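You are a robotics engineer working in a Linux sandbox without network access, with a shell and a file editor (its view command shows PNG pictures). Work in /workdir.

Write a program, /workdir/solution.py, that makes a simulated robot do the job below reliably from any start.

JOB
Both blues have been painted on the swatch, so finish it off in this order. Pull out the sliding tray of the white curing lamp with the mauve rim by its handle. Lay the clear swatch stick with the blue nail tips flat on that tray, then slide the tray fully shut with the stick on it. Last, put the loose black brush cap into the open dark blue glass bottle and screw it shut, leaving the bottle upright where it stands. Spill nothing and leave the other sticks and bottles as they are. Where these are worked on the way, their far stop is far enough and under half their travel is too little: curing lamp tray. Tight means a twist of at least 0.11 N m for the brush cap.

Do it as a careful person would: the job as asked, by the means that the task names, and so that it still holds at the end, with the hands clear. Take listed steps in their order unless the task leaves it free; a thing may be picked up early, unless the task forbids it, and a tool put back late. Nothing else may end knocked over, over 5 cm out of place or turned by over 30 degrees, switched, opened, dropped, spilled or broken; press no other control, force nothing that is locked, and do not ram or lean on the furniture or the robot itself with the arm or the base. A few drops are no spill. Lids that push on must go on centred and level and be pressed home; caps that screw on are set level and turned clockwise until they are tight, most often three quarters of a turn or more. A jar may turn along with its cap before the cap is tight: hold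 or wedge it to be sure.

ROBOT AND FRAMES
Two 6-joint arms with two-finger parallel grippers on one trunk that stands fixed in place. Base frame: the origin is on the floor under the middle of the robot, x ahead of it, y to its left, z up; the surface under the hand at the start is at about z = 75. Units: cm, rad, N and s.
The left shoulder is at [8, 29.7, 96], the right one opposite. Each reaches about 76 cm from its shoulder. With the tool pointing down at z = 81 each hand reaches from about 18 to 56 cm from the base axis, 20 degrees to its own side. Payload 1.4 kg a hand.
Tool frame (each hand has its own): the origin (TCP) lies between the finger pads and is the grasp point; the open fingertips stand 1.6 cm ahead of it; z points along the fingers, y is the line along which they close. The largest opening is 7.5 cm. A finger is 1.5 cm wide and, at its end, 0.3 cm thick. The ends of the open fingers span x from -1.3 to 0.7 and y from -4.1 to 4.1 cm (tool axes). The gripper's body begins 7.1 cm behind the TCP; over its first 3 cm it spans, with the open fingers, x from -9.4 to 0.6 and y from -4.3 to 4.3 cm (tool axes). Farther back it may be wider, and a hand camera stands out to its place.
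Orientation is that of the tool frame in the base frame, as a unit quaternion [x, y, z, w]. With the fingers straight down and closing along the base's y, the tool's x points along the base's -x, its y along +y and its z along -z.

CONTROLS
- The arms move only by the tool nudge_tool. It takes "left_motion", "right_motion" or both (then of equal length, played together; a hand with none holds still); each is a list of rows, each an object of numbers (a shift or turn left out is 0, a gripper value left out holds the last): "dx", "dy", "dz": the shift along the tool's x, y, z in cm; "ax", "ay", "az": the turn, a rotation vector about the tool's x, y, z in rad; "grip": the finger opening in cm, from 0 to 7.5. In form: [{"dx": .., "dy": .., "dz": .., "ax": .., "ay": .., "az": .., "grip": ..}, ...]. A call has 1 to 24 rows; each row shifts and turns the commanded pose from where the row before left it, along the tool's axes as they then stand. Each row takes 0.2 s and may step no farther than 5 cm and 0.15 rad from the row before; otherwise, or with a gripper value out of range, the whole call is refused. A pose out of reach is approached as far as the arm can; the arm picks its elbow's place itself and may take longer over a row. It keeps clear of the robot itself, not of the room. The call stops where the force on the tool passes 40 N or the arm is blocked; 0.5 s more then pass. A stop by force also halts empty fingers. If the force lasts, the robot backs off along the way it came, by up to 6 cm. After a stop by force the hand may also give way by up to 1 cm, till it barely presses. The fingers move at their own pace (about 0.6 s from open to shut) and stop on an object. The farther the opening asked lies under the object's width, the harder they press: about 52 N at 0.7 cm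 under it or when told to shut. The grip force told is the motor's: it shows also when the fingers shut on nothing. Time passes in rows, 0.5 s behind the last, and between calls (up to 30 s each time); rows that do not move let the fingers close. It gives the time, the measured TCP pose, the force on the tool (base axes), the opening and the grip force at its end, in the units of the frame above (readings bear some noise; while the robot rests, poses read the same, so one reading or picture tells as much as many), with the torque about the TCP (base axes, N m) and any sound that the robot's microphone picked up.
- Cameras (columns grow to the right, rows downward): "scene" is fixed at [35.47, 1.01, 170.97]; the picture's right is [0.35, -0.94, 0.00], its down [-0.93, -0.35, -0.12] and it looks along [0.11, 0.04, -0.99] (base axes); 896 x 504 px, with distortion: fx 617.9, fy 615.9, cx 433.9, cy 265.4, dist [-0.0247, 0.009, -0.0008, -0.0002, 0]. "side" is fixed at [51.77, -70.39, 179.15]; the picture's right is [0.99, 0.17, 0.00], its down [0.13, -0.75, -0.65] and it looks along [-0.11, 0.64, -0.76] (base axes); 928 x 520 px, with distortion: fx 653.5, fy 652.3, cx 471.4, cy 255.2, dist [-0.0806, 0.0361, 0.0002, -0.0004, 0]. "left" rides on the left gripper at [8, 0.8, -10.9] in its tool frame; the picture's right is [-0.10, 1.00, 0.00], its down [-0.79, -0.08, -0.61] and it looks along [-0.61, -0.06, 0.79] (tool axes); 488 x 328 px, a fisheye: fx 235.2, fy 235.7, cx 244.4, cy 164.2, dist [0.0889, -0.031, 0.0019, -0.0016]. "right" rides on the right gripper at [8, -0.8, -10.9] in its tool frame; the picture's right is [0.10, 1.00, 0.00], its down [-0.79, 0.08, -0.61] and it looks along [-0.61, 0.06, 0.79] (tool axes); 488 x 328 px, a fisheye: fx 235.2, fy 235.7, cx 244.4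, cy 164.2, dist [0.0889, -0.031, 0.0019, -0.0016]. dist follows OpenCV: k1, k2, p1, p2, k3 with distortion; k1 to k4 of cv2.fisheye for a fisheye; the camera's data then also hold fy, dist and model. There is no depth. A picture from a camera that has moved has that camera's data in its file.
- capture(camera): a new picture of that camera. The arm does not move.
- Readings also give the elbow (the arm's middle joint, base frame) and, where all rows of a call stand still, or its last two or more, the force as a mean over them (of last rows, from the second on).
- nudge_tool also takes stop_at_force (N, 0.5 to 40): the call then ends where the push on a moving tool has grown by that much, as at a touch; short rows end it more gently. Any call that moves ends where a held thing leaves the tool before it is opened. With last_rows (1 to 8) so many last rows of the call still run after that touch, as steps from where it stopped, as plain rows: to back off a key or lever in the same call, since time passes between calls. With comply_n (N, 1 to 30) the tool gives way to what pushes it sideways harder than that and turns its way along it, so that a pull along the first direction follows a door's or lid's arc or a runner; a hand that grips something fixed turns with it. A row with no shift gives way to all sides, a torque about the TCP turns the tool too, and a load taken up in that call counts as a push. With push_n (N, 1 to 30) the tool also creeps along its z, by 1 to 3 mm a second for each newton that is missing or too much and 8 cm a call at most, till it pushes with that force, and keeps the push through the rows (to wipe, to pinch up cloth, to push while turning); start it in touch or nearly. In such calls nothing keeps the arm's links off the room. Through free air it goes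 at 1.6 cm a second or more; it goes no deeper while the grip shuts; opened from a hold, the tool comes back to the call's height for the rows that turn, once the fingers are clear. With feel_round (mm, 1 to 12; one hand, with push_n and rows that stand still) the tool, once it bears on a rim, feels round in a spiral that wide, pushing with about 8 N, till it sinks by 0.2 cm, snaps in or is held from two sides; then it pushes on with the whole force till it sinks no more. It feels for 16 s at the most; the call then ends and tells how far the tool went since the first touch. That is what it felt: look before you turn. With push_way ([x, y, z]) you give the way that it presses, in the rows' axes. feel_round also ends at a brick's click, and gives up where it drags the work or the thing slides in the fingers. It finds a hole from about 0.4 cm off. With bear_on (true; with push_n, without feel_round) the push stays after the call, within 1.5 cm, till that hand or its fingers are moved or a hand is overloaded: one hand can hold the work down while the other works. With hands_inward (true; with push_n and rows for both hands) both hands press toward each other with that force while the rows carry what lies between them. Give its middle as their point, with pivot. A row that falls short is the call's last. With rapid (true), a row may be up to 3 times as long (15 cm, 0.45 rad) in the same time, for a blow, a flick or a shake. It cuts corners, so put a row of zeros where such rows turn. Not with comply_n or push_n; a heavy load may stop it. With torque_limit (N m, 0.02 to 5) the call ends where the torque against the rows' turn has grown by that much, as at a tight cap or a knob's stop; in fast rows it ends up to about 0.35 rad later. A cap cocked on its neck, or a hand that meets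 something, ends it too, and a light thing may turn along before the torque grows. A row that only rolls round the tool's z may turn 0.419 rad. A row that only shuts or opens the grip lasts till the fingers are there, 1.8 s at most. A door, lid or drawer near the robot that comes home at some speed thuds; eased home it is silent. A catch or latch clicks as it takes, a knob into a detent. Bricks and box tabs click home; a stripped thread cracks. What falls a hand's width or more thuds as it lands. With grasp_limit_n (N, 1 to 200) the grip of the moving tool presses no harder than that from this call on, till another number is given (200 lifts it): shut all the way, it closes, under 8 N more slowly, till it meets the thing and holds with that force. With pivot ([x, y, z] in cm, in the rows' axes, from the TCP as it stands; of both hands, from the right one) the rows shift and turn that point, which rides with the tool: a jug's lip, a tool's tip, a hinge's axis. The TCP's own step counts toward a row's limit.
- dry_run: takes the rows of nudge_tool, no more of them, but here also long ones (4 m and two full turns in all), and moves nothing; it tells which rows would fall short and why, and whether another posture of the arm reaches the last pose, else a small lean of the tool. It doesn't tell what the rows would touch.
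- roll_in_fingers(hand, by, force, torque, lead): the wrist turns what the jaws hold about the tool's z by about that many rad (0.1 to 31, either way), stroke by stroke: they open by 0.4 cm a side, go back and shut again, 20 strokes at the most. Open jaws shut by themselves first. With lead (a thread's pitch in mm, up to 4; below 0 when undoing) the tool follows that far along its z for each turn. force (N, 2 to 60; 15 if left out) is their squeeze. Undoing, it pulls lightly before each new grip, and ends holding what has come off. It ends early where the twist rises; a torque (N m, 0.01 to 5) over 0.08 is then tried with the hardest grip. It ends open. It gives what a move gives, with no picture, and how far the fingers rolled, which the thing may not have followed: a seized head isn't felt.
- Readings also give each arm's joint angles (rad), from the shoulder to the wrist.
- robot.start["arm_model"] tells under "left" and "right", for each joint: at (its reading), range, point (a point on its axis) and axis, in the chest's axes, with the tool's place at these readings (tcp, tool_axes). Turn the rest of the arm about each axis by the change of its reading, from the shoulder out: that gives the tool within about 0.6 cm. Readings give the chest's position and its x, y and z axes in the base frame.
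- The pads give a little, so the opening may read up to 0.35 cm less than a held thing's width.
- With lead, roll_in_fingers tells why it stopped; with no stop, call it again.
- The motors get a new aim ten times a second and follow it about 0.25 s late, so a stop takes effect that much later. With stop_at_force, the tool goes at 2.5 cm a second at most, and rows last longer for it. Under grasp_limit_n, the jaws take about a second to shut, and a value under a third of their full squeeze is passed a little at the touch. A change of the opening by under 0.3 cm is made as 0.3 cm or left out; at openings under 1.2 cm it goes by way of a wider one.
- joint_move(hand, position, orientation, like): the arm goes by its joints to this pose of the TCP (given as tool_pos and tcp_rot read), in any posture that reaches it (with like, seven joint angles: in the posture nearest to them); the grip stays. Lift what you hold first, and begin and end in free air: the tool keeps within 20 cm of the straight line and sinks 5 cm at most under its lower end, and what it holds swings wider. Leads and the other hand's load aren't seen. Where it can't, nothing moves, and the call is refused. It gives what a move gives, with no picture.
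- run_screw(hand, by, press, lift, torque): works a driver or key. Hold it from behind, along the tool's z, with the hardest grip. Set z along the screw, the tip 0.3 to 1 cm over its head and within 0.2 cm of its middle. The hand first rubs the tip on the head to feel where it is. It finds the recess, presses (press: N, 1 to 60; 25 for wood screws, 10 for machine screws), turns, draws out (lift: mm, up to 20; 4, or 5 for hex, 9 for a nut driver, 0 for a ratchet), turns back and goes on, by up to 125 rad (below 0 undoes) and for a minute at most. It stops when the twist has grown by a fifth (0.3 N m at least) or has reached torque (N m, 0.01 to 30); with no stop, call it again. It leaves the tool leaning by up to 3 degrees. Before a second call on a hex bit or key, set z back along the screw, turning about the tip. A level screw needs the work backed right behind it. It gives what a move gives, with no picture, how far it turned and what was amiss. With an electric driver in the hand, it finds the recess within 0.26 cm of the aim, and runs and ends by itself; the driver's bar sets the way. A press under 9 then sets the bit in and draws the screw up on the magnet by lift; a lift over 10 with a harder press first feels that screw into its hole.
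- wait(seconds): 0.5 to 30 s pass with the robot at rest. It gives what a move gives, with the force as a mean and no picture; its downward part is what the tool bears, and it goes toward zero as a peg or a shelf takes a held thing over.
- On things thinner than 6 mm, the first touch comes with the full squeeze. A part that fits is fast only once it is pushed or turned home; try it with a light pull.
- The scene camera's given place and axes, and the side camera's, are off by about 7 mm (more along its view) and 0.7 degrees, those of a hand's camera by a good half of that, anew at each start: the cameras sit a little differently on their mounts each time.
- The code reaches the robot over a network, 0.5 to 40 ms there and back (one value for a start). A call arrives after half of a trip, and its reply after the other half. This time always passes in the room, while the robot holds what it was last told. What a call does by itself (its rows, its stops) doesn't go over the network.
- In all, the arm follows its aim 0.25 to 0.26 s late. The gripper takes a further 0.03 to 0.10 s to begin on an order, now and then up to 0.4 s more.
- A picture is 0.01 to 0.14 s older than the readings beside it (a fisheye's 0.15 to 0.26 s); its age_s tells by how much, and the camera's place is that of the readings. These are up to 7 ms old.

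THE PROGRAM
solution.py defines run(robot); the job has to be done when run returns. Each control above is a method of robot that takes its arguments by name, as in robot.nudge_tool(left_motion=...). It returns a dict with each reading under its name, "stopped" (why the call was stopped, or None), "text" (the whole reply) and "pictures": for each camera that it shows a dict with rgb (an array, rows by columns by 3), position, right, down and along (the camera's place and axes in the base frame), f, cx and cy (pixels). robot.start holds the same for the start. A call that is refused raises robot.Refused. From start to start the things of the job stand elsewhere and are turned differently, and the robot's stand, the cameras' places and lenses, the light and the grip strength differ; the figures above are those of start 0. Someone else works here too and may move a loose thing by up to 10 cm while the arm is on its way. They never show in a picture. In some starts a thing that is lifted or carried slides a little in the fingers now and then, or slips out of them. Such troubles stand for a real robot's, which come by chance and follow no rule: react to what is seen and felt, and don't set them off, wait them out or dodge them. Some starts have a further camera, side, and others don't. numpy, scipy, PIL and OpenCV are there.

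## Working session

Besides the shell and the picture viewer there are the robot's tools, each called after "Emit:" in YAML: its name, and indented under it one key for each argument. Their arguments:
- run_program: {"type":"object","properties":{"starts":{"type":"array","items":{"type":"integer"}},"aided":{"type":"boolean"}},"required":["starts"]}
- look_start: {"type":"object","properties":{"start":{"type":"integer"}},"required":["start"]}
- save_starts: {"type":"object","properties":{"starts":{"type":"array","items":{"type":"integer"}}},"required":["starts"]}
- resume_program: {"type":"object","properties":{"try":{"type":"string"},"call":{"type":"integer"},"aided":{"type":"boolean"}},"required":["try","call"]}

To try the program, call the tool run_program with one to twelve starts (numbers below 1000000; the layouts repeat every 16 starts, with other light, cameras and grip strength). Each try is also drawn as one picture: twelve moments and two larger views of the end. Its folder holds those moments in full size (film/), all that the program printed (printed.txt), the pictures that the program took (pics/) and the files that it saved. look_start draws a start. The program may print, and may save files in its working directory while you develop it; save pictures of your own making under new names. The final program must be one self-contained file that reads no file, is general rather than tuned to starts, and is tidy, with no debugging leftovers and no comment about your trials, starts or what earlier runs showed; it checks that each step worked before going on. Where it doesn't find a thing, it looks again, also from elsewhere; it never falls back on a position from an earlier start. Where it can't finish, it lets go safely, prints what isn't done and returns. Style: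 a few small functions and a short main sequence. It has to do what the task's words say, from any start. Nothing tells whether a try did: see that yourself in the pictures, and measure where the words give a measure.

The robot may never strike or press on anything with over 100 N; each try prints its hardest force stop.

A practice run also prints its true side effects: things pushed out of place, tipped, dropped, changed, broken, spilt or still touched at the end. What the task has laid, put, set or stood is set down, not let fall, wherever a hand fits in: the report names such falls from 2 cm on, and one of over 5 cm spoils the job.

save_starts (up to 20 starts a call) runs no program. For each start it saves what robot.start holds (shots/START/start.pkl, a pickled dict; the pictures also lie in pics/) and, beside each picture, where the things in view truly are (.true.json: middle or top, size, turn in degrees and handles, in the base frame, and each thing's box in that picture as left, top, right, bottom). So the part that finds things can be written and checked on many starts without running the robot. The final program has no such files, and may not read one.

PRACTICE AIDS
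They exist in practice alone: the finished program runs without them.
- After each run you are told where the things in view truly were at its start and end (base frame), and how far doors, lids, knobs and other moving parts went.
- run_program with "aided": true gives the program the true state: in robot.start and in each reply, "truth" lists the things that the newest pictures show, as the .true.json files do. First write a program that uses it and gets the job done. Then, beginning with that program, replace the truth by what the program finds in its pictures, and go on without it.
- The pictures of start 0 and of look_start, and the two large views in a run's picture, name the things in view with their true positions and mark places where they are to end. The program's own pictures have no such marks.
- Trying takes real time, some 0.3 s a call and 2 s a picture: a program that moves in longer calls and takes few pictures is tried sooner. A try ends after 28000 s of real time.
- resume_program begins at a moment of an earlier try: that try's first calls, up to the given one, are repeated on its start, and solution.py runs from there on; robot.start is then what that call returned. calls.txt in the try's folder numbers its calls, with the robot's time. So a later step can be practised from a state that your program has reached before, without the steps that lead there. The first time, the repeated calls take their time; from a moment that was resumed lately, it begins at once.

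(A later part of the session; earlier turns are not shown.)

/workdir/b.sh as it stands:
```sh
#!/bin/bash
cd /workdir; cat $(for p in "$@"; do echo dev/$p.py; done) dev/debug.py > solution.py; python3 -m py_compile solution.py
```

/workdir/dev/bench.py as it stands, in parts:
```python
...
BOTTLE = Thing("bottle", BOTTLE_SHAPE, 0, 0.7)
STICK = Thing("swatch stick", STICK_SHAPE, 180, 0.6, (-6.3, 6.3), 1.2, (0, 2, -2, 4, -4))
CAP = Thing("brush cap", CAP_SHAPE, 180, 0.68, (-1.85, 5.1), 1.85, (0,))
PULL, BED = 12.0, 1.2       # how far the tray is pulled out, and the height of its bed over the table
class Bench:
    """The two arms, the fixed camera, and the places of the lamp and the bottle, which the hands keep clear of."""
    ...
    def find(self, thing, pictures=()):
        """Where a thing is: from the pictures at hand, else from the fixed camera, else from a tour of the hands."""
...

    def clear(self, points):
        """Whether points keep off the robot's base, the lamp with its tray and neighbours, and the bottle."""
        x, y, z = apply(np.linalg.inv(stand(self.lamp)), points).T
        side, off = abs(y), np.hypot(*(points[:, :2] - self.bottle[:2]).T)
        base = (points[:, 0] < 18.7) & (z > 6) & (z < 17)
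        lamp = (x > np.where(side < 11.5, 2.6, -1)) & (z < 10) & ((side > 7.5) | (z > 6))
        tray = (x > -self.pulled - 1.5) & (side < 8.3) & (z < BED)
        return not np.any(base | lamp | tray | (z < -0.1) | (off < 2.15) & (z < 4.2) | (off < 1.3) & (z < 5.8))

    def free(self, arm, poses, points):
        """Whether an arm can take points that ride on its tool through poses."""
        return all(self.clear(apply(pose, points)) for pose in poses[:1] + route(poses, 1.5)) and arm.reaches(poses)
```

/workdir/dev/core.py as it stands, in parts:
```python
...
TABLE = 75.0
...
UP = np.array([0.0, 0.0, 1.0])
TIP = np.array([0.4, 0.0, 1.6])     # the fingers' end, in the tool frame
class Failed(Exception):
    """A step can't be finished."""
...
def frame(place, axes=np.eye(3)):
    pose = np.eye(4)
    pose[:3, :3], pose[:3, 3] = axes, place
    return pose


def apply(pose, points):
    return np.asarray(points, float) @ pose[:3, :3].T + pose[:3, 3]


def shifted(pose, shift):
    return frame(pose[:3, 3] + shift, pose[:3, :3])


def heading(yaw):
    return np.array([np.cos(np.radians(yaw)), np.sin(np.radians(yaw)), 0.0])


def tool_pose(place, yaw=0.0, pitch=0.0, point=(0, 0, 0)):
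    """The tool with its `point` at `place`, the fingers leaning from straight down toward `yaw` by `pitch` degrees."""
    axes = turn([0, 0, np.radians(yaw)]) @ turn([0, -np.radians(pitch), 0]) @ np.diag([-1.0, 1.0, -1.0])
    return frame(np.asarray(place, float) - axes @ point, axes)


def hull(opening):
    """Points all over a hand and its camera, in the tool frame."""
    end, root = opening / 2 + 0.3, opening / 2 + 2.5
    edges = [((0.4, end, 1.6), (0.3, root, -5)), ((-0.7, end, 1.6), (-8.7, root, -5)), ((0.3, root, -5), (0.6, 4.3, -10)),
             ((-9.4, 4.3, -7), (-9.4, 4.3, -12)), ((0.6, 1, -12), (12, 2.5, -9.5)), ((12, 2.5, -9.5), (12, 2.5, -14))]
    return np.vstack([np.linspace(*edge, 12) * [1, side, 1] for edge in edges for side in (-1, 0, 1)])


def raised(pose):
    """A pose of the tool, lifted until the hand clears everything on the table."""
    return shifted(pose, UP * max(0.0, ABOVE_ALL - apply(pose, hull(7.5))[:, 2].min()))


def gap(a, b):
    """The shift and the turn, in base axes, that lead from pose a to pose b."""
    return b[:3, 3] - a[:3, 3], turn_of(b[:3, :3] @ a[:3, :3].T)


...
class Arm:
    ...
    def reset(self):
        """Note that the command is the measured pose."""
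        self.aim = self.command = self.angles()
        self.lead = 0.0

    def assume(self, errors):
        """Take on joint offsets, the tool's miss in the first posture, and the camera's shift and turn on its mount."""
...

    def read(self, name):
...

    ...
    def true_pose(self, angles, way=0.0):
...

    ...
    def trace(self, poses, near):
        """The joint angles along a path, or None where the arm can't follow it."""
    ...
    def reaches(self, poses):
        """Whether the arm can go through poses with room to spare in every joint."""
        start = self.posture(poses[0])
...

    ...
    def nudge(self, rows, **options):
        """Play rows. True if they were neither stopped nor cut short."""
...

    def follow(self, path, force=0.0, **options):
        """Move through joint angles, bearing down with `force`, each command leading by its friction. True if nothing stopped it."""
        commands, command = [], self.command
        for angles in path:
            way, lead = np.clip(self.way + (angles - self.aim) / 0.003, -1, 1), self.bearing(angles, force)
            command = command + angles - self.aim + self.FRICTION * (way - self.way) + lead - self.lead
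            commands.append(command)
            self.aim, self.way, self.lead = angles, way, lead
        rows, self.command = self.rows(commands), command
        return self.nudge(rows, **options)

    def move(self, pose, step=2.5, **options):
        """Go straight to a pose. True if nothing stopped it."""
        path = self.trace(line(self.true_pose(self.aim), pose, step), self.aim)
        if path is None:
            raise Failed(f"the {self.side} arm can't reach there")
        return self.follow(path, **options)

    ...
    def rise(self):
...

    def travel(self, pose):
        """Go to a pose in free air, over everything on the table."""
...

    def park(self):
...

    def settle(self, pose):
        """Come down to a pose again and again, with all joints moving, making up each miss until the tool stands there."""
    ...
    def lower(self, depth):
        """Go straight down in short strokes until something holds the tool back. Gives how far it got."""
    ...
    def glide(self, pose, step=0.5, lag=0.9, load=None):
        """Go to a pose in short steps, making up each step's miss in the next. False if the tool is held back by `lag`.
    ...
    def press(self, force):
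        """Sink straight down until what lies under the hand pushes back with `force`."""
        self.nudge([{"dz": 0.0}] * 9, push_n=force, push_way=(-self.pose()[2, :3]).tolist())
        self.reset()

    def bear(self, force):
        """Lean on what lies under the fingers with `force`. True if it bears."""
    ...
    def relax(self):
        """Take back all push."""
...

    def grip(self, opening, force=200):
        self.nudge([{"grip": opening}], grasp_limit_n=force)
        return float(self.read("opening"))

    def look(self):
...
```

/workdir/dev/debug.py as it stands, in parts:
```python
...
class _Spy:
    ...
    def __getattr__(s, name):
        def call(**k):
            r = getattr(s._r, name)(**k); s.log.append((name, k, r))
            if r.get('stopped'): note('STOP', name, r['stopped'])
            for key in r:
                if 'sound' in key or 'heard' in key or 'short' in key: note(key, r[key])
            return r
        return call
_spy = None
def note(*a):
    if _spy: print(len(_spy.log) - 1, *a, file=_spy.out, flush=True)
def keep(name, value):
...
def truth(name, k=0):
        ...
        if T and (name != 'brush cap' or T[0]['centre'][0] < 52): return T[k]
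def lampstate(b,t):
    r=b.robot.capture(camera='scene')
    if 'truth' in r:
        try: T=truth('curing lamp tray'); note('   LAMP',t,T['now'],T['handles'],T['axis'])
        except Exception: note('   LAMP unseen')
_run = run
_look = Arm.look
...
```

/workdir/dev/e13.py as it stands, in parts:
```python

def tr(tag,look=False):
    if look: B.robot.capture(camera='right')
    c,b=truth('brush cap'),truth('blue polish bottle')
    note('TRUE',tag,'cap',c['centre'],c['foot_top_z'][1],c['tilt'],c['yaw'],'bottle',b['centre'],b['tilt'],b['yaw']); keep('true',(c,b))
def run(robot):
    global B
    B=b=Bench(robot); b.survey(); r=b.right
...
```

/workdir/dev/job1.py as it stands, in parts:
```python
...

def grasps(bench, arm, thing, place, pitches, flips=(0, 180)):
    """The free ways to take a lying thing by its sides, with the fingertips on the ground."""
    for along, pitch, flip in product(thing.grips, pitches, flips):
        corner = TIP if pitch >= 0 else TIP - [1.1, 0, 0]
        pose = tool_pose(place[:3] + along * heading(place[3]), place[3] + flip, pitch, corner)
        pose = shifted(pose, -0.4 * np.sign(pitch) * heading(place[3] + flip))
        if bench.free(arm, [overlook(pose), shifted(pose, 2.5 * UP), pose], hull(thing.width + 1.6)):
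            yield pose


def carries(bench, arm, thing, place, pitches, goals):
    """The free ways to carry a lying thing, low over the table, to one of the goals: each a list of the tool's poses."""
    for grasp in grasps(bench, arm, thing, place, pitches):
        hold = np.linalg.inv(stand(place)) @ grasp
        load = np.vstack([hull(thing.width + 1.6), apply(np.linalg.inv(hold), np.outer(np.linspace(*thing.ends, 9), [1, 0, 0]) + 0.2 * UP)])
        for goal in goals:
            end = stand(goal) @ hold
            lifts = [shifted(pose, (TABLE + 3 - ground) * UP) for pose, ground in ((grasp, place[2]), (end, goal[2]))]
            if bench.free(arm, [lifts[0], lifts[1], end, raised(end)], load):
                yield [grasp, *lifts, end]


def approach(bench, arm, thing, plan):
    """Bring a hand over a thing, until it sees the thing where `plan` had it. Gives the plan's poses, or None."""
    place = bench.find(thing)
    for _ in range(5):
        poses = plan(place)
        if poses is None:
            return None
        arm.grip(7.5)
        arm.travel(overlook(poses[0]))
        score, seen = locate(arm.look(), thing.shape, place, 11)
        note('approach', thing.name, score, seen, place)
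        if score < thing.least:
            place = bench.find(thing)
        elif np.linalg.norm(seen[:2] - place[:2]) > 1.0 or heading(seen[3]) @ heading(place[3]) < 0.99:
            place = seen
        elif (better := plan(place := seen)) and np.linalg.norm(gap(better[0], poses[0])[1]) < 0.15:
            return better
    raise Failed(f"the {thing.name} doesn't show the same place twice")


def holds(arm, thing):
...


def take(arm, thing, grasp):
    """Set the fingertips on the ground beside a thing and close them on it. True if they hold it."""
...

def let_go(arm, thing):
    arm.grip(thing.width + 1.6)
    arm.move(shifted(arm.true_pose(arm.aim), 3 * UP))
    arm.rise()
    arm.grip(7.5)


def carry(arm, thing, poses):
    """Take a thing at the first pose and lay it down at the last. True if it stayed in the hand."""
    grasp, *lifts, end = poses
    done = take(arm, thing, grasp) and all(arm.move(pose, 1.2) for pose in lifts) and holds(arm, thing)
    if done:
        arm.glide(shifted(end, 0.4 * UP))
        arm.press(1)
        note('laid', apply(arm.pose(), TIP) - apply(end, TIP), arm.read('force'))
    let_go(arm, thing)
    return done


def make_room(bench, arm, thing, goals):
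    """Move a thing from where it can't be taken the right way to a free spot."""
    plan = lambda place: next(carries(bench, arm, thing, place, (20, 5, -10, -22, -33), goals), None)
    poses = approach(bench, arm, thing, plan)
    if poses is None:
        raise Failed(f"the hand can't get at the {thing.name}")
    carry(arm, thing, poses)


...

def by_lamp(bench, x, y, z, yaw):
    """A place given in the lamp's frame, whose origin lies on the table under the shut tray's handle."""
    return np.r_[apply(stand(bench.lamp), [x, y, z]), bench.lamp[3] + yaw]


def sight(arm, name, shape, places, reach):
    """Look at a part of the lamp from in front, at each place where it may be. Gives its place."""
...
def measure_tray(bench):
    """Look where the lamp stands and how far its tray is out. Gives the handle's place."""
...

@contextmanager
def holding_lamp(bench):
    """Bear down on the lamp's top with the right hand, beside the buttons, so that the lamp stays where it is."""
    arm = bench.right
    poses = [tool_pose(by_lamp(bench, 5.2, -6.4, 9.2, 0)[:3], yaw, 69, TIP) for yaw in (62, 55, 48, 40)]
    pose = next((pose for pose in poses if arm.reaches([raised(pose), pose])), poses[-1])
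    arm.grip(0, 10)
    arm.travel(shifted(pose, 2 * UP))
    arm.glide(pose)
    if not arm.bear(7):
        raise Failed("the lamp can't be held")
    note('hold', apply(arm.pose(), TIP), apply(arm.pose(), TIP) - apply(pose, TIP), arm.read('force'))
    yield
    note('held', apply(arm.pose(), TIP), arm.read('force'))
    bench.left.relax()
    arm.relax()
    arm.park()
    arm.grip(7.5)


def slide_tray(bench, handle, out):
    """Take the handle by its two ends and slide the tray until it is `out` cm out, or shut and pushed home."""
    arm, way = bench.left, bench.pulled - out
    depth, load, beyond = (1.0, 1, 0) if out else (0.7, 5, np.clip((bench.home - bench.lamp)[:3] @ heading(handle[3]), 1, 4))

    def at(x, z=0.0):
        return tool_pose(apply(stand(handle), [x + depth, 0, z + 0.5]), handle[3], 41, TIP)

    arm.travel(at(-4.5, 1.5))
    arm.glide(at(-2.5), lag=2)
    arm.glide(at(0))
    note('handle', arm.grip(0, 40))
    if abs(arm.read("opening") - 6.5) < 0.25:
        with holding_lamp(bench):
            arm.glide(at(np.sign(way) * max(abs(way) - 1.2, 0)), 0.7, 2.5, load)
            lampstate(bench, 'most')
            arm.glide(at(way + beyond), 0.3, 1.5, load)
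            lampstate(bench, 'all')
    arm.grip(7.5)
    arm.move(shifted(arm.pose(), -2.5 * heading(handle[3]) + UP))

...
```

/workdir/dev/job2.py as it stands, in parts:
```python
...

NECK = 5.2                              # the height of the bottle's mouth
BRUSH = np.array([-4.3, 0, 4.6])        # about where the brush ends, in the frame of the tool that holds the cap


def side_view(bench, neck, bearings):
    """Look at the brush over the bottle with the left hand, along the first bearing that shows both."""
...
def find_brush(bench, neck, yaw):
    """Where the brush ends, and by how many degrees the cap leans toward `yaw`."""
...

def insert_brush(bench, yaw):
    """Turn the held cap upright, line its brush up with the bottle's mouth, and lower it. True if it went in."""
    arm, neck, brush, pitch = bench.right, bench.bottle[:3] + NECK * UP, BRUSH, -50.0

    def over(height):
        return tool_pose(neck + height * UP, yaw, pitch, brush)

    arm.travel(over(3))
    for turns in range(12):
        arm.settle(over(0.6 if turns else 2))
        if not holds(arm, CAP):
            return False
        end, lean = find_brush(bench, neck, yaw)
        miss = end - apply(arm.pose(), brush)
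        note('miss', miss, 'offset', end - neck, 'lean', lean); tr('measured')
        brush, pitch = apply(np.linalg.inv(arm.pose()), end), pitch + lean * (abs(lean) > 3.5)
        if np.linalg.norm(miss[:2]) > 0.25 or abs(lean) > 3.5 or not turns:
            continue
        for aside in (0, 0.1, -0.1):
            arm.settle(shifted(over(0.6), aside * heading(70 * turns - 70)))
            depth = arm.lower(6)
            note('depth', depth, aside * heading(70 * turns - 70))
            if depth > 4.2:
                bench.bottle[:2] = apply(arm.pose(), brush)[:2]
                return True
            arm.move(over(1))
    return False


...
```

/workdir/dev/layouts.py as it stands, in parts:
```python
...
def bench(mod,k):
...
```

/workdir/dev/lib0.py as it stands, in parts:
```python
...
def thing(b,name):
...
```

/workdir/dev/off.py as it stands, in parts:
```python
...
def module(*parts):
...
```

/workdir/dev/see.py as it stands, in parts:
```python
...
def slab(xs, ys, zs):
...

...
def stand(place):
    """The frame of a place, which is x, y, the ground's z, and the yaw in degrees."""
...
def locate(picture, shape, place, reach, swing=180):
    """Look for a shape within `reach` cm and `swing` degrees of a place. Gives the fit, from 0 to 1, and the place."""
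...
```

```bash
cd /workdir && cp -r dev /tmp/dev_ctx7_a && python3 - <<'EOF'
import re
s=open('dev/core.py').read()
def rep(a,b):
    global s
    assert s.count(a)==1,(a,s.count(a))
    s=s.replace(a,b)
rep('def follow(self, path, force=0.0, **options):','def follow(self, path, force=0.0):')
rep('''        return self.nudge(rows, **options)

    def move(self, pose, step=2.5, **options):
        """Go straight to a pose. True if nothing stopped it."""''','''        return self.nudge(rows)

    def move(self, pose, step=2.5, force=0.0):
        """Go straight to a pose, bearing down with `force`. True if nothing stopped it."""''')
rep('return self.follow(path, **options)','return self.follow(path, force)')
rep('''        self.nudge([{"dz": 0.0}] * 9, push_n=force, push_way=(-self.pose()[2, :3]).tolist())
        self.reset()
''','''        for _ in range(5):
            top = self.pose()[2, 3]
            self.nudge([{"dz": 0.0}] * 9, push_n=force, push_way=(-self.pose()[2, :3]).tolist())
            self.reset()
            if self.pose()[2, 3] > top - 1.5:
                break
''')
rep('''    def grip(self, opening, force=200):''','''    def back_off(self, opening, length):
        """Let go of something that stays where it is, and draw the fingers back along themselves."""
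        self.relax()
        self.grip(opening)
        self.move(self.true_pose(self.aim) @ frame([0, 0, -length]))

    def grip(self, opening, force=200):''')
open('dev/core.py','w').write(s)

s=open('dev/bench.py').read()
rep('''        tray = (x > -self.pulled - 1.5) & (side < 8.3) & (z < BED)
''','''        tray = (x > -self.pulled - 1.5) & (side < 8.3) & (z < BED - 0.1)
''')
rep('''    def clear(self, points):''','''    def lying(self, thing):
        """Where a loose thing lies, on the table or on the tray."""
        place = self.find(thing)
        x, y, _ = self.from_lamp(place[:3])
        return place + [0, 0, BED * (x + self.pulled > 2.5 and abs(y) < 7.5), 0]

    def by_lamp(self, x, y, z, yaw=0):
        """A place given in the lamp's frame, whose origin lies on the table under the shut tray's handle."""
        return np.r_[apply(stand(self.lamp), [x, y, z]), self.lamp[3] + yaw]

    def from_lamp(self, points):
        """The x, y and z of points in the lamp's frame."""
        return apply(np.linalg.inv(stand(self.lamp)), points).T

    def clear(self, points):''')
rep('x, y, z = apply(np.linalg.inv(stand(self.lamp)), points).T','x, y, z = self.from_lamp(points)')
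open('dev/bench.py','w').write(s)

s=open('dev/job1.py').read()
rep('''def by_lamp(bench, x, y, z, yaw):
    """A place given in the lamp's frame, whose origin lies on the table under the shut tray's handle."""
    return np.r_[apply(stand(bench.lamp), [x, y, z]), bench.lamp[3] + yaw]


''','')
s=re.sub(r'by_lamp\(bench, ([^()]*?), 0\)',r'bench.by_lamp(\1)',s)
s=s.replace('by_lamp(bench, ','bench.by_lamp(')
rep('''def grasps(bench''','''def footprint(thing, place):
    """Points along both sides of a lying thing."""
    return apply(stand(place), slab(np.linspace(*thing.ends, 9), (-thing.width / 2, thing.width / 2), (0.2,)))


def grasps(bench''')
rep('apply(np.linalg.inv(hold), np.outer(np.linspace(*thing.ends, 9), [1, 0, 0]) + 0.2 * UP)])','apply(np.linalg.inv(grasp), footprint(thing, place))])')
rep('''    place = bench.find(thing)
    for _ in range(5):''','''    place = bench.lying(thing)
    for _ in range(5):''')
rep('''            place = bench.find(thing)
        elif''','''            place = bench.lying(thing)
        elif''')
a=s.index('def let_go'); b=s.index('def make_room')
s=s[:a]+'''def let_go(arm, thing):
    """Set down what the hand still holds, open it and lift it away."""
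    if holds(arm, thing):
        arm.press(1)
        note('laid', apply(arm.pose(), TIP), arm.read('force'))
    arm.grip(thing.width + 1.6)
    arm.move(shifted(arm.true_pose(arm.aim), 3 * UP))
    arm.rise()
    arm.grip(7.5)


def carry(arm, thing, poses):
    """Take a thing at the first pose and lay it down at the last."""
    grasp, *lifts, end = poses
    try:
        if take(arm, thing, grasp) and all(arm.move(pose, 1.2) for pose in lifts) and holds(arm, thing):
            arm.glide(shifted(end, 0.4 * UP))
    finally:
        let_go(arm, thing)


'''+s[b:]
a=s.index('@contextmanager'); 
s=s[:a]+'''@contextmanager
def holding_lamp(bench):
    """Bear down on the lamp's top with the right hand, beside the buttons, so that the lamp stays where it is."""
    arm = bench.right
    poses = [tool_pose(bench.by_lamp(5.2, -6.4, 9.2)[:3], yaw, 69, TIP) for yaw in (62, 55, 48, 40)]
    pose = next((pose for pose in poses if arm.reaches([raised(pose), pose])), poses[-1])
    arm.grip(0, 10)
    try:
        arm.travel(shifted(pose, 2 * UP))
        arm.glide(pose)
        if not arm.bear(7):
            raise Failed("the lamp can't be held")
        note('hold', apply(arm.pose(), TIP), apply(arm.pose(), TIP) - apply(pose, TIP), arm.read('force'))
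        yield
        note('held', apply(arm.pose(), TIP), arm.read('force'))
    finally:
        bench.left.relax()
        arm.relax()
        arm.park()
        arm.grip(7.5)


def slide_tray(bench, handle, out):
    """Take the handle by its two ends and slide the tray until it is `out` cm out, or shut and pushed home."""
    arm, way = bench.left, bench.pulled - out
    depth, load, beyond = (1.0, 1, 0) if out else (0.7, 5, np.clip((bench.home - bench.lamp)[:3] @ heading(handle[3]), 1, 4))

    def at(x, z=0.0):
        return tool_pose(apply(stand(handle), [x + depth, 0, z + 0.5]), handle[3], 41, TIP)

    arm.travel(at(-4.5, 1.5))
    try:
        arm.glide(at(-2.5), lag=2)
        arm.glide(at(0))
        note('handle', arm.grip(0, 40))
        if abs(arm.read("opening") - 6.5) < 0.25:
            with holding_lamp(bench):
                arm.glide(at(np.sign(way) * max(abs(way) - 1.2, 0)), 0.7, 2.5, load)
                lampstate(bench, 'most')
                arm.glide(at(way + beyond), 0.3, 1.5, load)
                lampstate(bench, 'all')
    finally:
        arm.grip(7.5)
        arm.move(shifted(arm.pose(), -2.5 * heading(handle[3]) + UP))


def move_tray(bench, out, tolerance):
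    """Slide the tray until it is seen to stand `out` cm out."""
    for _ in range(4):
        handle = measure_tray(bench)
        if abs(bench.pulled - out) < tolerance:
            return
        slide_tray(bench, handle, out)
        bench.pulled = out
    raise Failed("the tray doesn't slide all the way")


def shift_stick(bench):
    goals = [np.array([x, bench.lamp[1] + 14, TABLE, yaw + flip]) for x, yaw, flip in product((36, 32), (-70, -90), (0, 180))]
    make_room(bench, bench.left, STICK, goals)


def open_tray(bench):
    """Pull the tray out, with the stick out of its way."""
    for _ in range(4):
        x, y, _ = bench.from_lamp(footprint(STICK, bench.find(STICK)))
        if not np.any((x > -PULL - 2) & (abs(y) < 8.7)):
            return move_tray(bench, PULL, 1.5)
        shift_stick(bench)
    raise Failed("the stick stays in the tray's way")


def stick_plan(bench, place):
    goals = [bench.by_lamp(9.3 - bench.pulled, 0, BED, yaw + flip) for yaw in (-50, -40, -60, -30) for flip in (0, 180)]
    return next(carries(bench, bench.left, STICK, place, (35,), goals), None)


def on_tray(bench):
    """Whether the left hand's camera sees the whole stick lie on the tray's bed."""
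    score, place = locate(bench.left.look(), STICK.shape, bench.by_lamp(9.3 - bench.pulled, 0, BED), 6)
    x, y, _ = bench.from_lamp(footprint(STICK, place))
    note('on bed', score, (x + bench.pulled).min(), (x + bench.pulled).max(), y.min(), y.max(), place[3])
    return score > STICK.least and np.all((abs(x + bench.pulled - 10.2) < 6.9) & (abs(y) < 7.2))


def lay_stick(bench):
    for _ in range(6):
        poses = approach(bench, bench.left, STICK, lambda place: stick_plan(bench, place))
        if poses is None:
            shift_stick(bench)
            continue
        carry(bench.left, STICK, poses)
        if on_tray(bench):
            return
    raise Failed("the stick doesn't get onto the tray")


def shut_tray(bench):
    move_tray(bench, 0, 0.15)
'''
open('dev/job1.py','w').write(s)
EOF
cat dev/e7.py; for r in runs/022*; do grep "pulled\|LAMP\|on bed" $r/notes.txt | cut -c1-150; done
```

```text
def run(robot):
    b=Bench(robot); b.survey()
    open_tray(b); lampstate(b,'opened')
    lay_stick(b)
    move_tray(b,0,0.3); b.park(); lampstate(b,'end')
110 pulled -0.3403361152617495
160    LAMP most 11.01 [[50.5, 14.6, 76.5]] [-1.0, 0.0, 0.0]
165    LAMP all 11.66 [[49.7, 14.6, 76.5]] [-1.0, 0.0, 0.0]
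183 pulled 11.283836108751947
184    LAMP opened 11.68 [[49.7, 14.6, 76.5]] [-1.0, 0.0, 0.0]
217 on bed 0.8269915580749512 [ 9.67 -0.    1.2 ] 129.0
227 pulled 11.201925989968677
278    LAMP most 0.25 [[61.2, 14.5, 76.5]] [-1.0, -0.01, 0.0]
283    LAMP all -0.0 [[61.7, 14.6, 76.5]] [-1.0, 0.01, 0.0]
301 pulled -0.25
308    LAMP end -0.0 [[61.7, 14.6, 76.5]] [-1.0, 0.01, 0.0]
69 pulled -0.17203590111047629
116    LAMP most 8.24 [[51.0, 5.1, 76.5]] [-1.0, -0.02, 0.0]
121    LAMP all 9.14 [[50.1, 5.2, 76.5]] [-1.0, -0.01, 0.0]
139 pulled 8.956858028060681
176    LAMP most 10.24 [[48.9, 5.2, 76.5]] [-1.0, -0.01, 0.0]
181    LAMP all 11.45 [[47.2, 5.2, 76.5]] [-1.0, -0.02, 0.0]
199 pulled 11.164572699134727
200    LAMP opened 11.45 [[47.2, 5.2, 76.5]] [-1.0, -0.02, 0.0]
261 on bed 0.8203787207603455 [9.54 0.04 1.2 ] 131.5
271 pulled 11.027281134476986
323    LAMP most -0.0 [[59.8, 5.4, 76.5]] [-1.0, 0.01, 0.0]
328    LAMP all -0.0 [[61.3, 5.3, 76.5]] [-1.0, 0.0, 0.0]
346 pulled -0.2919947801075406
353    LAMP end -0.0 [[61.3, 5.3, 76.5]] [-1.0, 0.0, 0.0]
110 pulled -0.03929581154876346
158    LAMP most 10.72 [[50.8, 4.5, 76.5]] [-1.0, 0.0, 0.0]
163    LAMP all 11.69 [[49.8, 4.6, 76.5]] [-1.0, 0.0, 0.0]
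181 pulled 11.458357386389892
182    LAMP opened 11.67 [[49.8, 4.6, 76.5]] [-1.0, 0.0, 0.0]
215 on bed 0.8968061804771423 [9.34 0.17 1.2 ] -49.0
225 pulled 11.498006801892522
276    LAMP most -0.0 [[61.5, 4.5, 76.5]] [-1.0, -0.01, 0.0]
281    LAMP all -0.0 [[61.9, 4.6, 76.5]] [-1.0, 0.01, 0.0]
299 pulled -0.13000000000000256
306    LAMP end -0.0 [[61.9, 4.6, 76.5]] [-1.0, 0.01, 0.0]
69 pulled -0.25
118    LAMP most 10.23 [[45.7, 9.9, 76.5]] [-1.0, 0.01, 0.0]
123    LAMP all 11.12 [[44.7, 9.8, 76.5]] [-1.0, 0.0, 0.0]
141 pulled 10.748805284744988
142    LAMP opened 11.12 [[44.7, 9.8, 76.5]] [-1.0, 0.0, 0.0]
242 on bed 0.7900888919830322 [9.55 0.34 1.2 ] 121.5
252 pulled 10.657674262054423
303    LAMP most 0.04 [[55.9, 9.7, 76.5]] [-1.0, 0.0, 0.0]
308    LAMP all -0.0 [[56.2, 9.8, 76.5]] [-1.0, 0.02, 0.0]
326 pulled -0.1700000000000017
333    LAMP end -0.0 [[56.2, 9.8, 76.5]] [-1.0, 0.02, 0.0]
```

```bash
cd /workdir && python3 - <<'EOF'
s=open('dev/job1.py').read()
def rep(a,b):
    global s
    assert s.count(a)==1,(a,s.count(a))
    s=s.replace(a,b)
rep('''def move_tray(bench, out, tolerance):
    """Slide the tray until it is seen to stand `out` cm out."""''','''def move_tray(bench, out, least, most):
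    """Slide the tray to `out`, until it is seen to stand from `least` to `most` cm out."""''')
rep('if abs(bench.pulled - out) < tolerance:','if least < bench.pulled < most:')
rep('move_tray(bench, PULL, 1.5)','move_tray(bench, PULL, PULL - 1.5, PULL + 2)')
rep('move_tray(bench, 0, 0.15)','move_tray(bench, 0, -1, 0.1)')
open('dev/job1.py','w').write(s)

s=open('dev/job2.py').read()
a=s.index('def insert_brush')
s=s[:a]+'''def peck(arm, pose):
    """Lower the cap from a pose, and again a little aside if its rim stops on the neck. True if it sank home."""
    arm.settle(pose)
    top = arm.pose()[2, 3]
    arm.lower(6)
    for way in (0, 180, 90, 270):
        if 3 < top - arm.pose()[2, 3] < 4.25:
            note('skirt', top - arm.pose()[2, 3])
            arm.move(shifted(pose, 0.15 * heading(way) - 2.5 * UP))
            arm.lower(3.5)
    note('depth', top - arm.pose()[2, 3])
    return top - arm.pose()[2, 3] > 4.25


def insert_brush(bench, yaw, brush):
    """Turn the held cap upright, line its brush, at about `brush` in the tool frame, up with the bottle's mouth, and lower it."""
    arm, neck, pitch = bench.right, bench.bottle[:3] + NECK * UP, CAP_PITCH - 90

    def over(height):
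        return tool_pose(neck + height * UP, yaw, pitch, brush)

    arm.travel(over(3))
    for turns in range(12):
        arm.settle(over(0.6 if turns else 2))
        if not holds(arm, CAP):
            raise Failed("the cap slipped out of the fingers")
        end, lean = find_brush(bench, neck, yaw)
        miss = end - apply(arm.pose(), brush)
        note('miss', miss, 'offset', end - neck, 'lean', lean); tr('measured')
        brush, pitch = apply(np.linalg.inv(arm.pose()), end), pitch + lean * (abs(lean) > 3.5)
        if np.linalg.norm(miss[:2]) > 0.25 or abs(lean) > 3.5 or not turns:
            continue
        for aside in (0, 0.1, -0.1):
            if peck(arm, shifted(over(0.6), aside * heading(70 * turns - 70))) and holds(arm, CAP):
                return
            arm.move(over(1))
    raise Failed("the brush doesn't get into the bottle")


def holding_pose(bench, yaw):
    """The right hand's pose round the bottle's body."""
    return tool_pose(bench.bottle[:3] + 2.9 * UP, yaw, -47, (-0.2, 0, 0.9))


def turning_pose(bench, yaw, back=0.0):
    """The left hand's pose round the cap on the bottle, or `back` from there."""
    return tool_pose(bench.bottle[:3] + 7.2 * UP, yaw, 60, (-0.2, 0, 0.3 + back))


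def stroke(bench, yaw):
    """The yaws, running clockwise, at which the left hand can hold the cap across from the right hand at `yaw`."""
    return [turned for turned in range(yaw + 36, yaw - 37, -6)
            if bench.free(bench.left, [turning_pose(bench, turned, back) for back in (5, 0)], hull(3.6))]


def working_yaw(bench):
    """The right hand's yaw at the bottle that leaves the left hand the longest stroke."""
    yaws = [yaw for yaw in (-75, -90, -60, -105, -45, -120, -30)
            if bench.free(bench.right, [shifted(holding_pose(bench, yaw), up * UP) for up in (12, 0)], hull(5.2))]
    best = max(yaws, key=lambda yaw: min(len(stroke(bench, yaw)), 10), default=None)
    if best is None or len(stroke(bench, best)) < 5:
        raise Failed("the hands can't both get at the bottle")
    return best


def cap_plan(bench, place):
    return next(([grasp] for grasp in grasps(bench, bench.right, CAP, place, (CAP_PITCH,), (0,))), None)


def shift_cap(bench):
    spots = [bench.by_lamp(-17, y, 0, yaw) for y in (-24, -30, -18, -36, -12) for yaw in (0, 25, -25, 50, -50)]
    make_room(bench, bench.right, CAP, [spot for spot in spots if cap_plan(bench, spot)])


def seat_cap(bench):
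    """Take the lying cap from behind and set it on the bottle. The right hand stays there, open."""
    arm = bench.right
    bench.bottle = bench.find(BOTTLE)
    for _ in range(4):
        if poses := approach(bench, arm, CAP, lambda place: cap_plan(bench, place)):
            break
        shift_cap(bench)
    else:
        raise Failed("the cap can't be taken the right way round")
    bench.yaw = working_yaw(bench)
    try:
        if not take(arm, CAP, poses[0]):
            raise Failed("the fingers missed the cap")
        arm.grip(0, 30)
        insert_brush(bench, bench.yaw, apply(IN_HAND, [CAP.ends[1], 0, 0]))
    except Failed:
        if holds(arm, CAP):
            arm.travel(shifted(poses[0], 3 * UP))
        let_go(arm, CAP)
        raise
    note('bottle moved', apply(arm.pose(), IN_HAND[:3, 3])[:2] - bench.bottle[:2]); tr('inserted', True)
    bench.bottle[:2] = apply(arm.pose(), IN_HAND[:3, 3])[:2]
    arm.grip(5.2)


@contextmanager
def holding_bottle(bench):
    """Hold the bottle by its sides with the right hand."""
    arm, pose = bench.right, holding_pose(bench, bench.yaw)
    arm.grip(5.2)
    if np.linalg.norm(gap(arm.pose(), pose)[0]) > 7:
        arm.travel(shifted(pose, 7 * UP))
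    try:
        arm.glide(pose, 0.7)
        if abs(arm.grip(0, 30) - 3.15) > 0.35:
            raise Failed("the bottle can't be held")
        note('hold', arm.read('opening')); tr('held', True)
        yield
    finally:
        arm.back_off(5.2, 5)
        arm.park()


def turn_cap(bench, yaws, force, idle):
    """One clockwise stroke with a grip of `force`, ended early at a firm twist. Gives the twist after each step, in N m."""
    arm, twists = bench.left, []
    arm.follow(arm.trace([turning_pose(bench, yaw) for yaw in yaws[::-1]], arm.aim))
    if abs(arm.grip(0, force) - CAP.width + 0.1) > 0.35:
        raise Failed("the fingers missed the cap on the bottle")
    note('grip', arm.read('opening'), gap(arm.true_pose(arm.aim), arm.pose())[0])
    for yaw in yaws[1:]:
        if not arm.move(turning_pose(bench, yaw), force=2.0):
            raise Failed("the hand met something while it turned the cap")
        twists.append((arm.read("wrist_torque")[2] - bench.right.read("wrist_torque")[2]) / 2 - idle)
        if len(twists) > 2 and np.mean(twists[-3:]) > TIGHT:
            break
    note('wound', np.array(twists)); tr('turned', True)
    arm.move(arm.true_pose(arm.aim))
    arm.grip(3.6)
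    return twists


def screw_cap(bench):
    """Hold the bottle and turn the cap, stroke by stroke, until two strokes running meet a firm twist."""
    arm, yaws = bench.left, stroke(bench, bench.yaw)
    with holding_bottle(bench):
        arm.grip(3.6)
        arm.travel(turning_pose(bench, yaws[0], 5))
        try:
            arm.glide(turning_pose(bench, yaws[0]), 0.8)
            ...
        finally:
            arm.back_off(3.6, 5)
            arm.park()
'''
open('dev/job2.py','w').write(s)
EOF
```

```text
(no output)
```

```bash
cd /workdir && python3 - <<'EOF'
s=open('dev/job2.py').read()
def rep(a,b):
    global s
    assert s.count(a)==1,(a,s.count(a))
    s=s.replace(a,b)
rep('''NECK = 5.2                              # the height of the bottle's mouth
BRUSH = np.array([-4.3, 0, 4.6])        # about where the brush ends, in the frame of the tool that holds the cap
''','''NECK = 5.2          # the height of the bottle's mouth
TIGHT = 0.17        # N m of twist, safely more than the 0.11 that the job asks
CAP_PITCH = 40      # how far the fingers lean toward the brush of the lying cap
IN_HAND = np.linalg.inv(tool_pose([-0.4, 0, -0.95], 0, CAP_PITCH, TIP))     # the middle of the held cap, in the tool frame
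''')
rep('''def insert_brush(bench, yaw, brush):
    """Turn the held cap upright, line its brush, at about `brush` in the tool frame, up with the bottle's mouth, and lower it."""
    arm, neck, pitch = bench.right, bench.bottle[:3] + NECK * UP, CAP_PITCH - 90
''','''def insert_brush(bench, yaw):
    """Turn the held cap upright, line its brush up with the bottle's mouth, and lower it in."""
    arm, neck, pitch = bench.right, bench.bottle[:3] + NECK * UP, CAP_PITCH - 90
    brush = apply(IN_HAND, [CAP.ends[1], 0, 0])
''')
rep('insert_brush(bench, bench.yaw, apply(IN_HAND, [CAP.ends[1], 0, 0]))','insert_brush(bench, bench.yaw)')
rep('''    arm.grip(5.2)
    if np.linalg''','''    if np.linalg''')
a=s.index('def turn_cap')
s=s[:a]+'''def sweep(bench, yaws, force=0.0, limit=np.inf):
    """Turn the left hand through yaws, until the twist between the hands stays over `limit`. Gives each step's twist."""
    twists = []
    for yaw in yaws[1:]:
        if not bench.left.move(turning_pose(bench, yaw), force=force):
            raise Failed("the hand met something beside the cap")
        twists.append((bench.left.read("wrist_torque")[2] - bench.right.read("wrist_torque")[2]) / 2)
        if len(twists) > 2 and np.mean(twists[-3:]) > limit:
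            break
    note('wound', np.array(twists)); tr('turned', True)
    return twists


def tighten(bench, yaws):
    """Turn the cap until two strokes running meet a firm twist. The pads slip on it before it is overtightened."""
    arm, idle = bench.left, np.mean(sweep(bench, yaws))
    squeeze, firm = SQUEEZE, 0
    for _ in range(1100 // (yaws[0] - yaws[-1]) + 3):
        arm.move(turning_pose(bench, yaws[0]))
        note('before', gap(arm.true_pose(arm.aim), arm.pose())[0])
        arm.grip(0, squeeze)
        note('grip', arm.read('opening'), gap(arm.true_pose(arm.aim), arm.pose())[0])
        if not holds(arm, CAP):
            raise Failed("the fingers missed the cap on the bottle")
        twist = np.mean(sweep(bench, yaws, 2.0, idle + TIGHT)[-3:]) - idle
        firm = firm + 1 if twist > TIGHT else 0
        if firm == 2:
            return
        if TIGHT / 2 < twist < TIGHT:
            squeeze += 3
        arm.move(arm.true_pose(arm.aim))
        arm.grip(3.6)
    raise Failed("the cap doesn't get tight")


def screw_cap(bench):
    arm, yaws = bench.left, stroke(bench, bench.yaw)
    note('yaws', bench.yaw, yaws)
    with holding_bottle(bench):
        arm.grip(3.6)
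        arm.travel(turning_pose(bench, yaws[0], 5))
        try:
            arm.glide(turning_pose(bench, yaws[0]), 0.8)
            tighten(bench, yaws)
        finally:
            arm.back_off(3.6, 5)
            arm.park()
'''
s=s.replace("TIGHT = 0.17 ","SQUEEZE = 20\nTIGHT = 0.17 ")
open('dev/job2.py','w').write(s)
open('dev/main.py','w').write('''

# ---------------------------------------------------------------- the job

def attempt(bench, step):
    """Try a step up to four times, each time from a fresh look. True if it worked."""
    for _ in range(4):
        try:
            step(bench)
            return True
        except (Failed, bench.robot.Refused) as reason:
            print(f"{step.__name__}: {reason}"); note('FAILED', step.__name__, reason); tr('failed', True)
    return False


def run(robot):
    bench = Bench(robot)
    steps = {"look over the bench": Bench.survey, "pull out the tray": open_tray, "lay the stick on the tray": lay_stick,
             "shut the tray": shut_tray, "put the cap into the bottle": seat_cap, "screw the cap tight": screw_cap}
    for name, step in list(steps.items()):
        note('STEP', name)
        if not attempt(bench, step):
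            break
        del steps[name]
    attempt(bench, Bench.park)
    print("Not done: " + ", ".join(steps) if steps else "Done.")
    robot.capture(camera='scene'); tr('end')
''')
d=open('dev/debug.py').read()
d=d.replace('''_run = run''','''def tr(tag,look=False):
    if 'truth' not in _spy.start: return
    if look: _spy.capture(camera='right')
    c,b=truth('brush cap'),truth('blue polish bottle')
    if c and b: note('TRUE',tag,'cap',c['centre'],c['foot_top_z'][1],c['tilt'],c['yaw'],'bottle',b['centre'],b['tilt'],b['yaw']); keep('true',(c,b))
_run = run''').replace('''def lampstate(b,t):
''','''def lampstate(b,t):
    if 'truth' not in _spy.start: return
''').replace('''                if 'sound' in key or 'heard' in key or 'short' in key: note(key, r[key])
''','''                if key not in _KNOWN and not key.startswith(('left','right')): note('KEY', key, r[key])
''').replace('_spy = None','_spy = None\n_KNOWN = ("kept","taken","stopped","text","chest axes","pictures","truth","chest position","time","arm_model")')
open('dev/debug.py','w').write(d)
EOF
cat > dev/mc_cap.py <<'EOF'
import sys,re; sys.path.insert(0,'/workdir')
from dev.layouts import *
from itertools import product
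mod=module('core','calib','see','bench','job1','job2'); UP=mod.UP
rng=np.random.default_rng(int(sys.argv[1]))
for k in range(int(sys.argv[1]),16,2):
  out=[]
  for rep in range(int(sys.argv[2])):
    b,_,place=bench(mod,k)
    for a in b.arms: a.assume(rng.normal(size=15)*a.SPREAD*.7)
    tag=''
    if rep%2:
        while True:
            p=place+np.r_[rng.uniform(3,10)*mod.heading(rng.uniform(0,360)),rng.normal()*25]
            if p[0]>22 and b.clear(mod.footprint(mod.CAP,p)): break
        place=p; tag='cap(%.0f,%.0f,%.0f)'%tuple(p[[0,1,3]])
    elif rep:
        B=b.bottle.copy()
        while True:
            b.bottle=B+np.r_[rng.uniform(3,10)*mod.heading(rng.uniform(0,360)),0]
            if b.bottle[0]>22 and b.clear(mod.footprint(mod.CAP,place)): break
        tag='bot(%.0f,%.0f)'%tuple(b.bottle[:2])
    t0=time.time(); res='direct'
    if mod.cap_plan(b,place) is None:
        spots=[b.by_lamp(-17, y, 0, yaw) for y in (-24, -30, -18, -36, -12) for yaw in (0, 25, -25, 50, -50)]
        P=next(mod.carries(b,b.right,mod.CAP,place,(20,5,-10,-22,-33),[s for s in spots if mod.cap_plan(b,s)]),None)
        res='FAIL' if P is None else 'stage '+yp(P[0])+'>'+yp(P[-1])
    try: y=mod.working_yaw(b); res+=' y%d/%d'%(y,len(mod.stroke(b,y)))
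    except mod.Failed: res+=' NOYAW'
    out.append(tag+' '+res+' %.0fs'%(time.time()-t0))
  print(k,' |'.join(out),flush=True)
EOF
python3 dev/mc_cap.py 0 5 > /tmp/m0 & python3 dev/mc_cap.py 1 5 > /tmp/m1; wait; cat /tmp/m0 /tmp/m1
```

```text
0  direct NOYAW 0s |cap(42,-5,43) direct NOYAW 0s |bot(52,9) direct NOYAW 0s |cap(43,-7,3) direct NOYAW 0s |bot(41,4) direct NOYAW 0s
2  direct NOYAW 0s |cap(34,-22,-50) direct NOYAW 0s |bot(42,-10) direct NOYAW 0s |cap(37,-13,-27) direct NOYAW 0s |bot(40,1) direct NOYAW 0s
4  direct NOYAW 0s |cap(43,-21,-37) stage -37/20>0/20 NOYAW 0s |bot(33,-1) direct NOYAW 0s |cap(34,-18,-13) stage -13/5>-0/5 NOYAW 0s |bot(28,-12) direct NOYAW 0s
6  direct NOYAW 0s |cap(38,-15,-31) direct NOYAW 0s |bot(30,1) direct NOYAW 0s |cap(44,-3,-34) stage -34/20>-0/20 NOYAW 0s |bot(38,1) direct NOYAW 0s
8  stage -0/5>-0/5 NOYAW 0s |cap(38,-12,-63) stage -63/20>-0/20 NOYAW 0s |bot(30,-5) stage -0/5>-0/5 NOYAW 0s |cap(40,-12,-9) direct NOYAW 0s |bot(36,-7) stage -0/5>-0/5 NOYAW 0s
10  direct NOYAW 0s |cap(31,-20,-12) stage -12/-10>-50/-10 NOYAW 0s |bot(34,-14) direct NOYAW 0s |cap(35,-15,11) FAIL NOYAW 0s |bot(41,-17) FAIL NOYAW 0s
12  direct NOYAW 0s |cap(33,-15,-37) stage -37/20>-0/20 NOYAW 0s |bot(27,-2) direct NOYAW 0s |cap(42,-12,71) direct NOYAW 0s |bot(37,-7) direct NOYAW 0s
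14  direct NOYAW 0s |cap(34,-20,-12) stage -12/5>0/5 NOYAW 0s |bot(50,1) direct NOYAW 0s |cap(37,-21,-23) stage -23/20>-0/20 NOYAW 0s |bot(38,-8) direct NOYAW 0s
1  direct NOYAW 0s |cap(38,-23,-25) direct NOYAW 0s |bot(28,-8) direct NOYAW 0s |cap(41,-17,15) direct NOYAW 0s |bot(25,-17) stage -0/20>25/20 NOYAW 0s
3  direct NOYAW 0s |cap(44,-9,-13) direct NOYAW 0s |bot(44,-21) direct NOYAW 0s |cap(34,-18,-22) FAIL NOYAW 0s |bot(42,-15) direct NOYAW 0s
5  direct NOYAW 0s |cap(36,-20,-5) stage -5/20>-0/20 NOYAW 0s |bot(30,-20) direct NOYAW 0s |cap(37,-16,23) stage 23/20>0/20 NOYAW 0s |bot(30,-10) direct NOYAW 0s
7  stage -0/20>-0/20 NOYAW 0s |cap(40,-25,28) direct NOYAW 0s |bot(35,-0) direct NOYAW 0s |cap(40,-20,22) direct NOYAW 0s |bot(39,-2) direct NOYAW 0s
9  FAIL NOYAW 0s |cap(33,-21,39) stage 39/5>50/5 NOYAW 0s |bot(30,-9) stage -0/5>-0/5 NOYAW 0s |cap(39,-16,18) direct NOYAW 0s |bot(33,-11) stage -0/-10>-0/-10 NOYAW 0s
11  stage -0/5>-0/5 NOYAW 0s |cap(38,-24,-5) direct NOYAW 0s |bot(38,-25) stage -0/5>-0/5 NOYAW 0s |cap(38,-21,18) direct NOYAW 0s |bot(33,-27) stage -0/5>-0/5 NOYAW 0s
13  stage -0/-10>-25/-10 NOYAW 0s |cap(35,-22,-61) stage -61/-10>-50/-10 NOYAW 0s |bot(35,-15) stage -0/20>-0/20 NOYAW 0s |cap(35,-12,32) stage 32/20>-0/20 NOYAW 0s |bot(30,-18) direct NOYAW 0s
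15  stage -0/5>-0/5 NOYAW 0s |cap(26,-15,-28) stage -28/-33>-50/-33 NOYAW 0s |bot(34,-19) FAIL NOYAW 0s |cap(35,-25,-1) FAIL NOYAW 0s |bot(38,-22) stage -0/5>-0/5 NOYAW 0s
```

```bash
cd /workdir && python3 - <<'EOF'
def rep(a,b):
    global s
    assert s.count(a)==1,(a,s.count(a))
    s=s.replace(a,b)
s=open('dev/job2.py').read()
rep('''            if bench.free(bench.right, [shifted(holding_pose(bench, yaw), up * UP) for up in (12, 0)], hull(5.2))]''',
'''            if bench.free(bench.right, [shifted(holding_pose(bench, yaw), up * UP) for up in (12, 0)], hull(5.2)[hull(5.2)[:, 2] < -3])]''')
rep('yaw, -47, (-0.2','yaw, -44, (-0.2')
rep('grasps(bench, bench.right, CAP, place, (CAP_PITCH,), (0,))','grasps(bench, bench.right, CAP._replace(grips=(0,)), place, (CAP_PITCH,), (0,))')
open('dev/job2.py','w').write(s)
s=open('dev/bench.py').read()
rep('1.85, (0,))','1.85, (0, -0.8, 0.8, -1.4))')
open('dev/bench.py','w').write(s)
s=open('dev/job1.py').read()
rep('''    """The free ways to take a lying thing by its sides, with the fingertips on the ground."""
    for along, pitch, flip in product(thing.grips, pitches, flips):''','''    """The free ways to take a lying thing by its sides, with the fingertips on the ground, the roomy ones first."""
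    for room, along, pitch, flip in product((1.6, 0.5), thing.grips, pitches, flips):''')
rep('pose], hull(thing.width + 1.6)):','pose], hull(thing.width + room)):')
rep('load = np.vstack([hull(thing.width + 1.6)','load = np.vstack([hull(thing.width + 1.0)')
open('dev/job1.py','w').write(s)
EOF
python3 dev/mc_cap.py 0 7 > /tmp/m0 & python3 dev/mc_cap.py 1 7 > /tmp/m1; wait; cat /tmp/m0 /tmp/m1 | sed 's/ 0s//g; s/direct/D/g; s/stage/S/g; s/y-75\/13/ok/g'
```

```text
0  D ok |cap(42,-5,43) D ok |bot(52,9) D NOYAW |cap(43,-7,3) D ok |bot(41,4) D ok |cap(46,-7,-33) D ok |bot(44,-2) D ok
2  D ok |cap(37,-13,-27) D ok |bot(40,1) D ok |cap(35,-7,51) D ok |bot(50,-10) D y-75/12 |cap(33,-17,25) S 25/5>0/5 ok 1s |bot(51,-12) D y-75/12
4  D y-75/9 |cap(37,-14,-3) S -3/20>0/20 y-75/9 1s |bot(25,-11) D y-90/8 |cap(31,-13,2) S 2/-10>-50/-10 y-75/9 |bot(37,-10) S -0/20>-0/20 y-75/11 1s |cap(46,-16,-14) D y-75/9 |bot(35,-12) S -0/20>-0/20 y-75/11 1s
6  D ok |cap(32,-9,-30) S -30/5>0/5 ok |bot(37,4) D y-60/10 |cap(43,-12,11) D ok |bot(42,4) D ok |cap(44,-16,-12) D ok |bot(33,4) D y-60/7
8  S -0/5>-0/5 y-90/12 1s |cap(32,-16,-48) S -48/20>-0/20 y-90/12 1s |bot(36,-8) S -0/5>-0/5 y-75/11 1s |cap(36,-19,4) S 4/20>-0/20 y-90/12 1s |bot(31,-2) S -0/5>-0/5 y-75/8 |cap(32,-23,23) S 23/5>-0/5 y-90/12 1s |bot(29,-11) S -0/5>-0/5 y-90/10
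10  D ok |cap(39,-17,8) D ok |bot(42,-11) D ok |cap(34,-28,-49) D ok |bot(39,-6) D ok |cap(34,-21,-0) S -0/5>0/5 ok 1s |bot(34,-6) D y-75/10
12  D y-75/11 |cap(34,-16,-24) S -24/5>0/5 y-75/11 |bot(42,-2) D ok 1s |cap(36,-22,-44) D y-75/11 1s |bot(43,2) D ok |cap(44,-13,24) D y-75/11 |bot(35,-10) S -0/20>-0/20 y-75/11 1s
14  D ok |cap(32,-18,-9) S -9/5>0/5 ok |bot(40,3) D ok |cap(48,-20,33) D ok |bot(35,-9) D y-75/10 |cap(35,-9,3) S 3/5>-0/5 ok |bot(33,-3) D y-75/9
1  D y-90/11 |cap(38,-23,-25) D y-90/11 |bot(28,-8) D y-75/7 |cap(41,-17,15) D y-90/11 |bot(25,-17) S -0/20>25/20 y-90/8 |cap(37,-19,24) S 24/20>-0/20 y-90/11 1s |bot(36,-9) D y-75/11
3  D ok |cap(44,-10,-17) D ok |bot(45,-15) D ok |cap(36,-14,21) FAIL ok 1s |bot(36,-16) D y-75/11 |cap(35,-7,-18) S -18/5>0/5 ok 1s |bot(36,-13) S -0/20>-0/20 y-75/11 1s
5  D y-90/11 |cap(44,-25,-4) D y-90/11 |bot(29,-6) D y-75/7 |cap(39,-11,17) D y-90/11 |bot(38,-14) D y-75/12 |cap(37,-19,-36) D y-90/11 |bot(39,-17) S -0/-10>50/-10 ok 1s
7  D y-75/12 |cap(46,-21,-4) D y-75/12 |bot(40,-19) FAIL ok 1s |cap(41,-19,13) D y-75/12 |bot(38,-5) D ok |cap(48,-19,-26) S -26/20>0/20 y-75/12 1s |bot(30,-15) D y-90/10
9  S -0/5>50/5 y-75/11 |cap(31,-17,-6) S -6/-10>-25/-10 y-75/11 1s |bot(45,-10) S -0/5>-0/5 ok 1s |cap(34,-24,-6) S -6/5>25/5 y-75/11 |bot(37,-1) S -0/5>-0/5 y-75/12 |cap(43,-19,-6) D y-75/11 |bot(43,-10) S -0/5>-0/5 ok
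11  S -0/5>-0/5 y-90/11 1s |cap(32,-15,-19) S -19/-10>-0/-10 y-90/11 1s |bot(29,-31) S -0/5>-0/5 y-90/8 1s |cap(31,-29,-28) S -28/5>-0/5 y-90/10 1s |bot(27,-25) S -0/5>-0/5 y-90/9 |cap(37,-17,11) S 11/20>0/20 y-90/11 1s |bot(26,-27) S -0/5>-0/5 y-90/8
13  S -0/-10>-50/-10 y-75/12 1s |cap(45,-7,13) D y-75/12 |bot(30,-16) D y-90/10 1s |cap(47,-13,-31) D y-75/12 |bot(35,-23) D y-75/11 |cap(45,-16,32) D y-75/12 |bot(43,-21) D y-75/12
15  S -0/5>-0/5 ok |cap(29,-17,-40) S 140/5>130/5 y-75/12 1s |bot(39,-21) S -0/5>-0/5 ok 1s |cap(31,-15,-1) S -1/-10>0/-10 y-75/12 1s |bot(37,-23) S -0/5>-0/5 y-75/12 1s |cap(44,-16,-1) D y-75/12 |bot(47,-27) S -0/5>-0/5 y-90/5
```

```bash
cd /workdir && sed -i 's/\[spot for spot in spots if cap_plan(bench, spot)\]/[spot for spot in spots if np.hypot(*(spot - bench.bottle)[:2]) > 8 and cap_plan(bench, spot)]/' dev/job2.py && ./b.sh core calib see bench job1 job2 main
```

```text
(no output)
```

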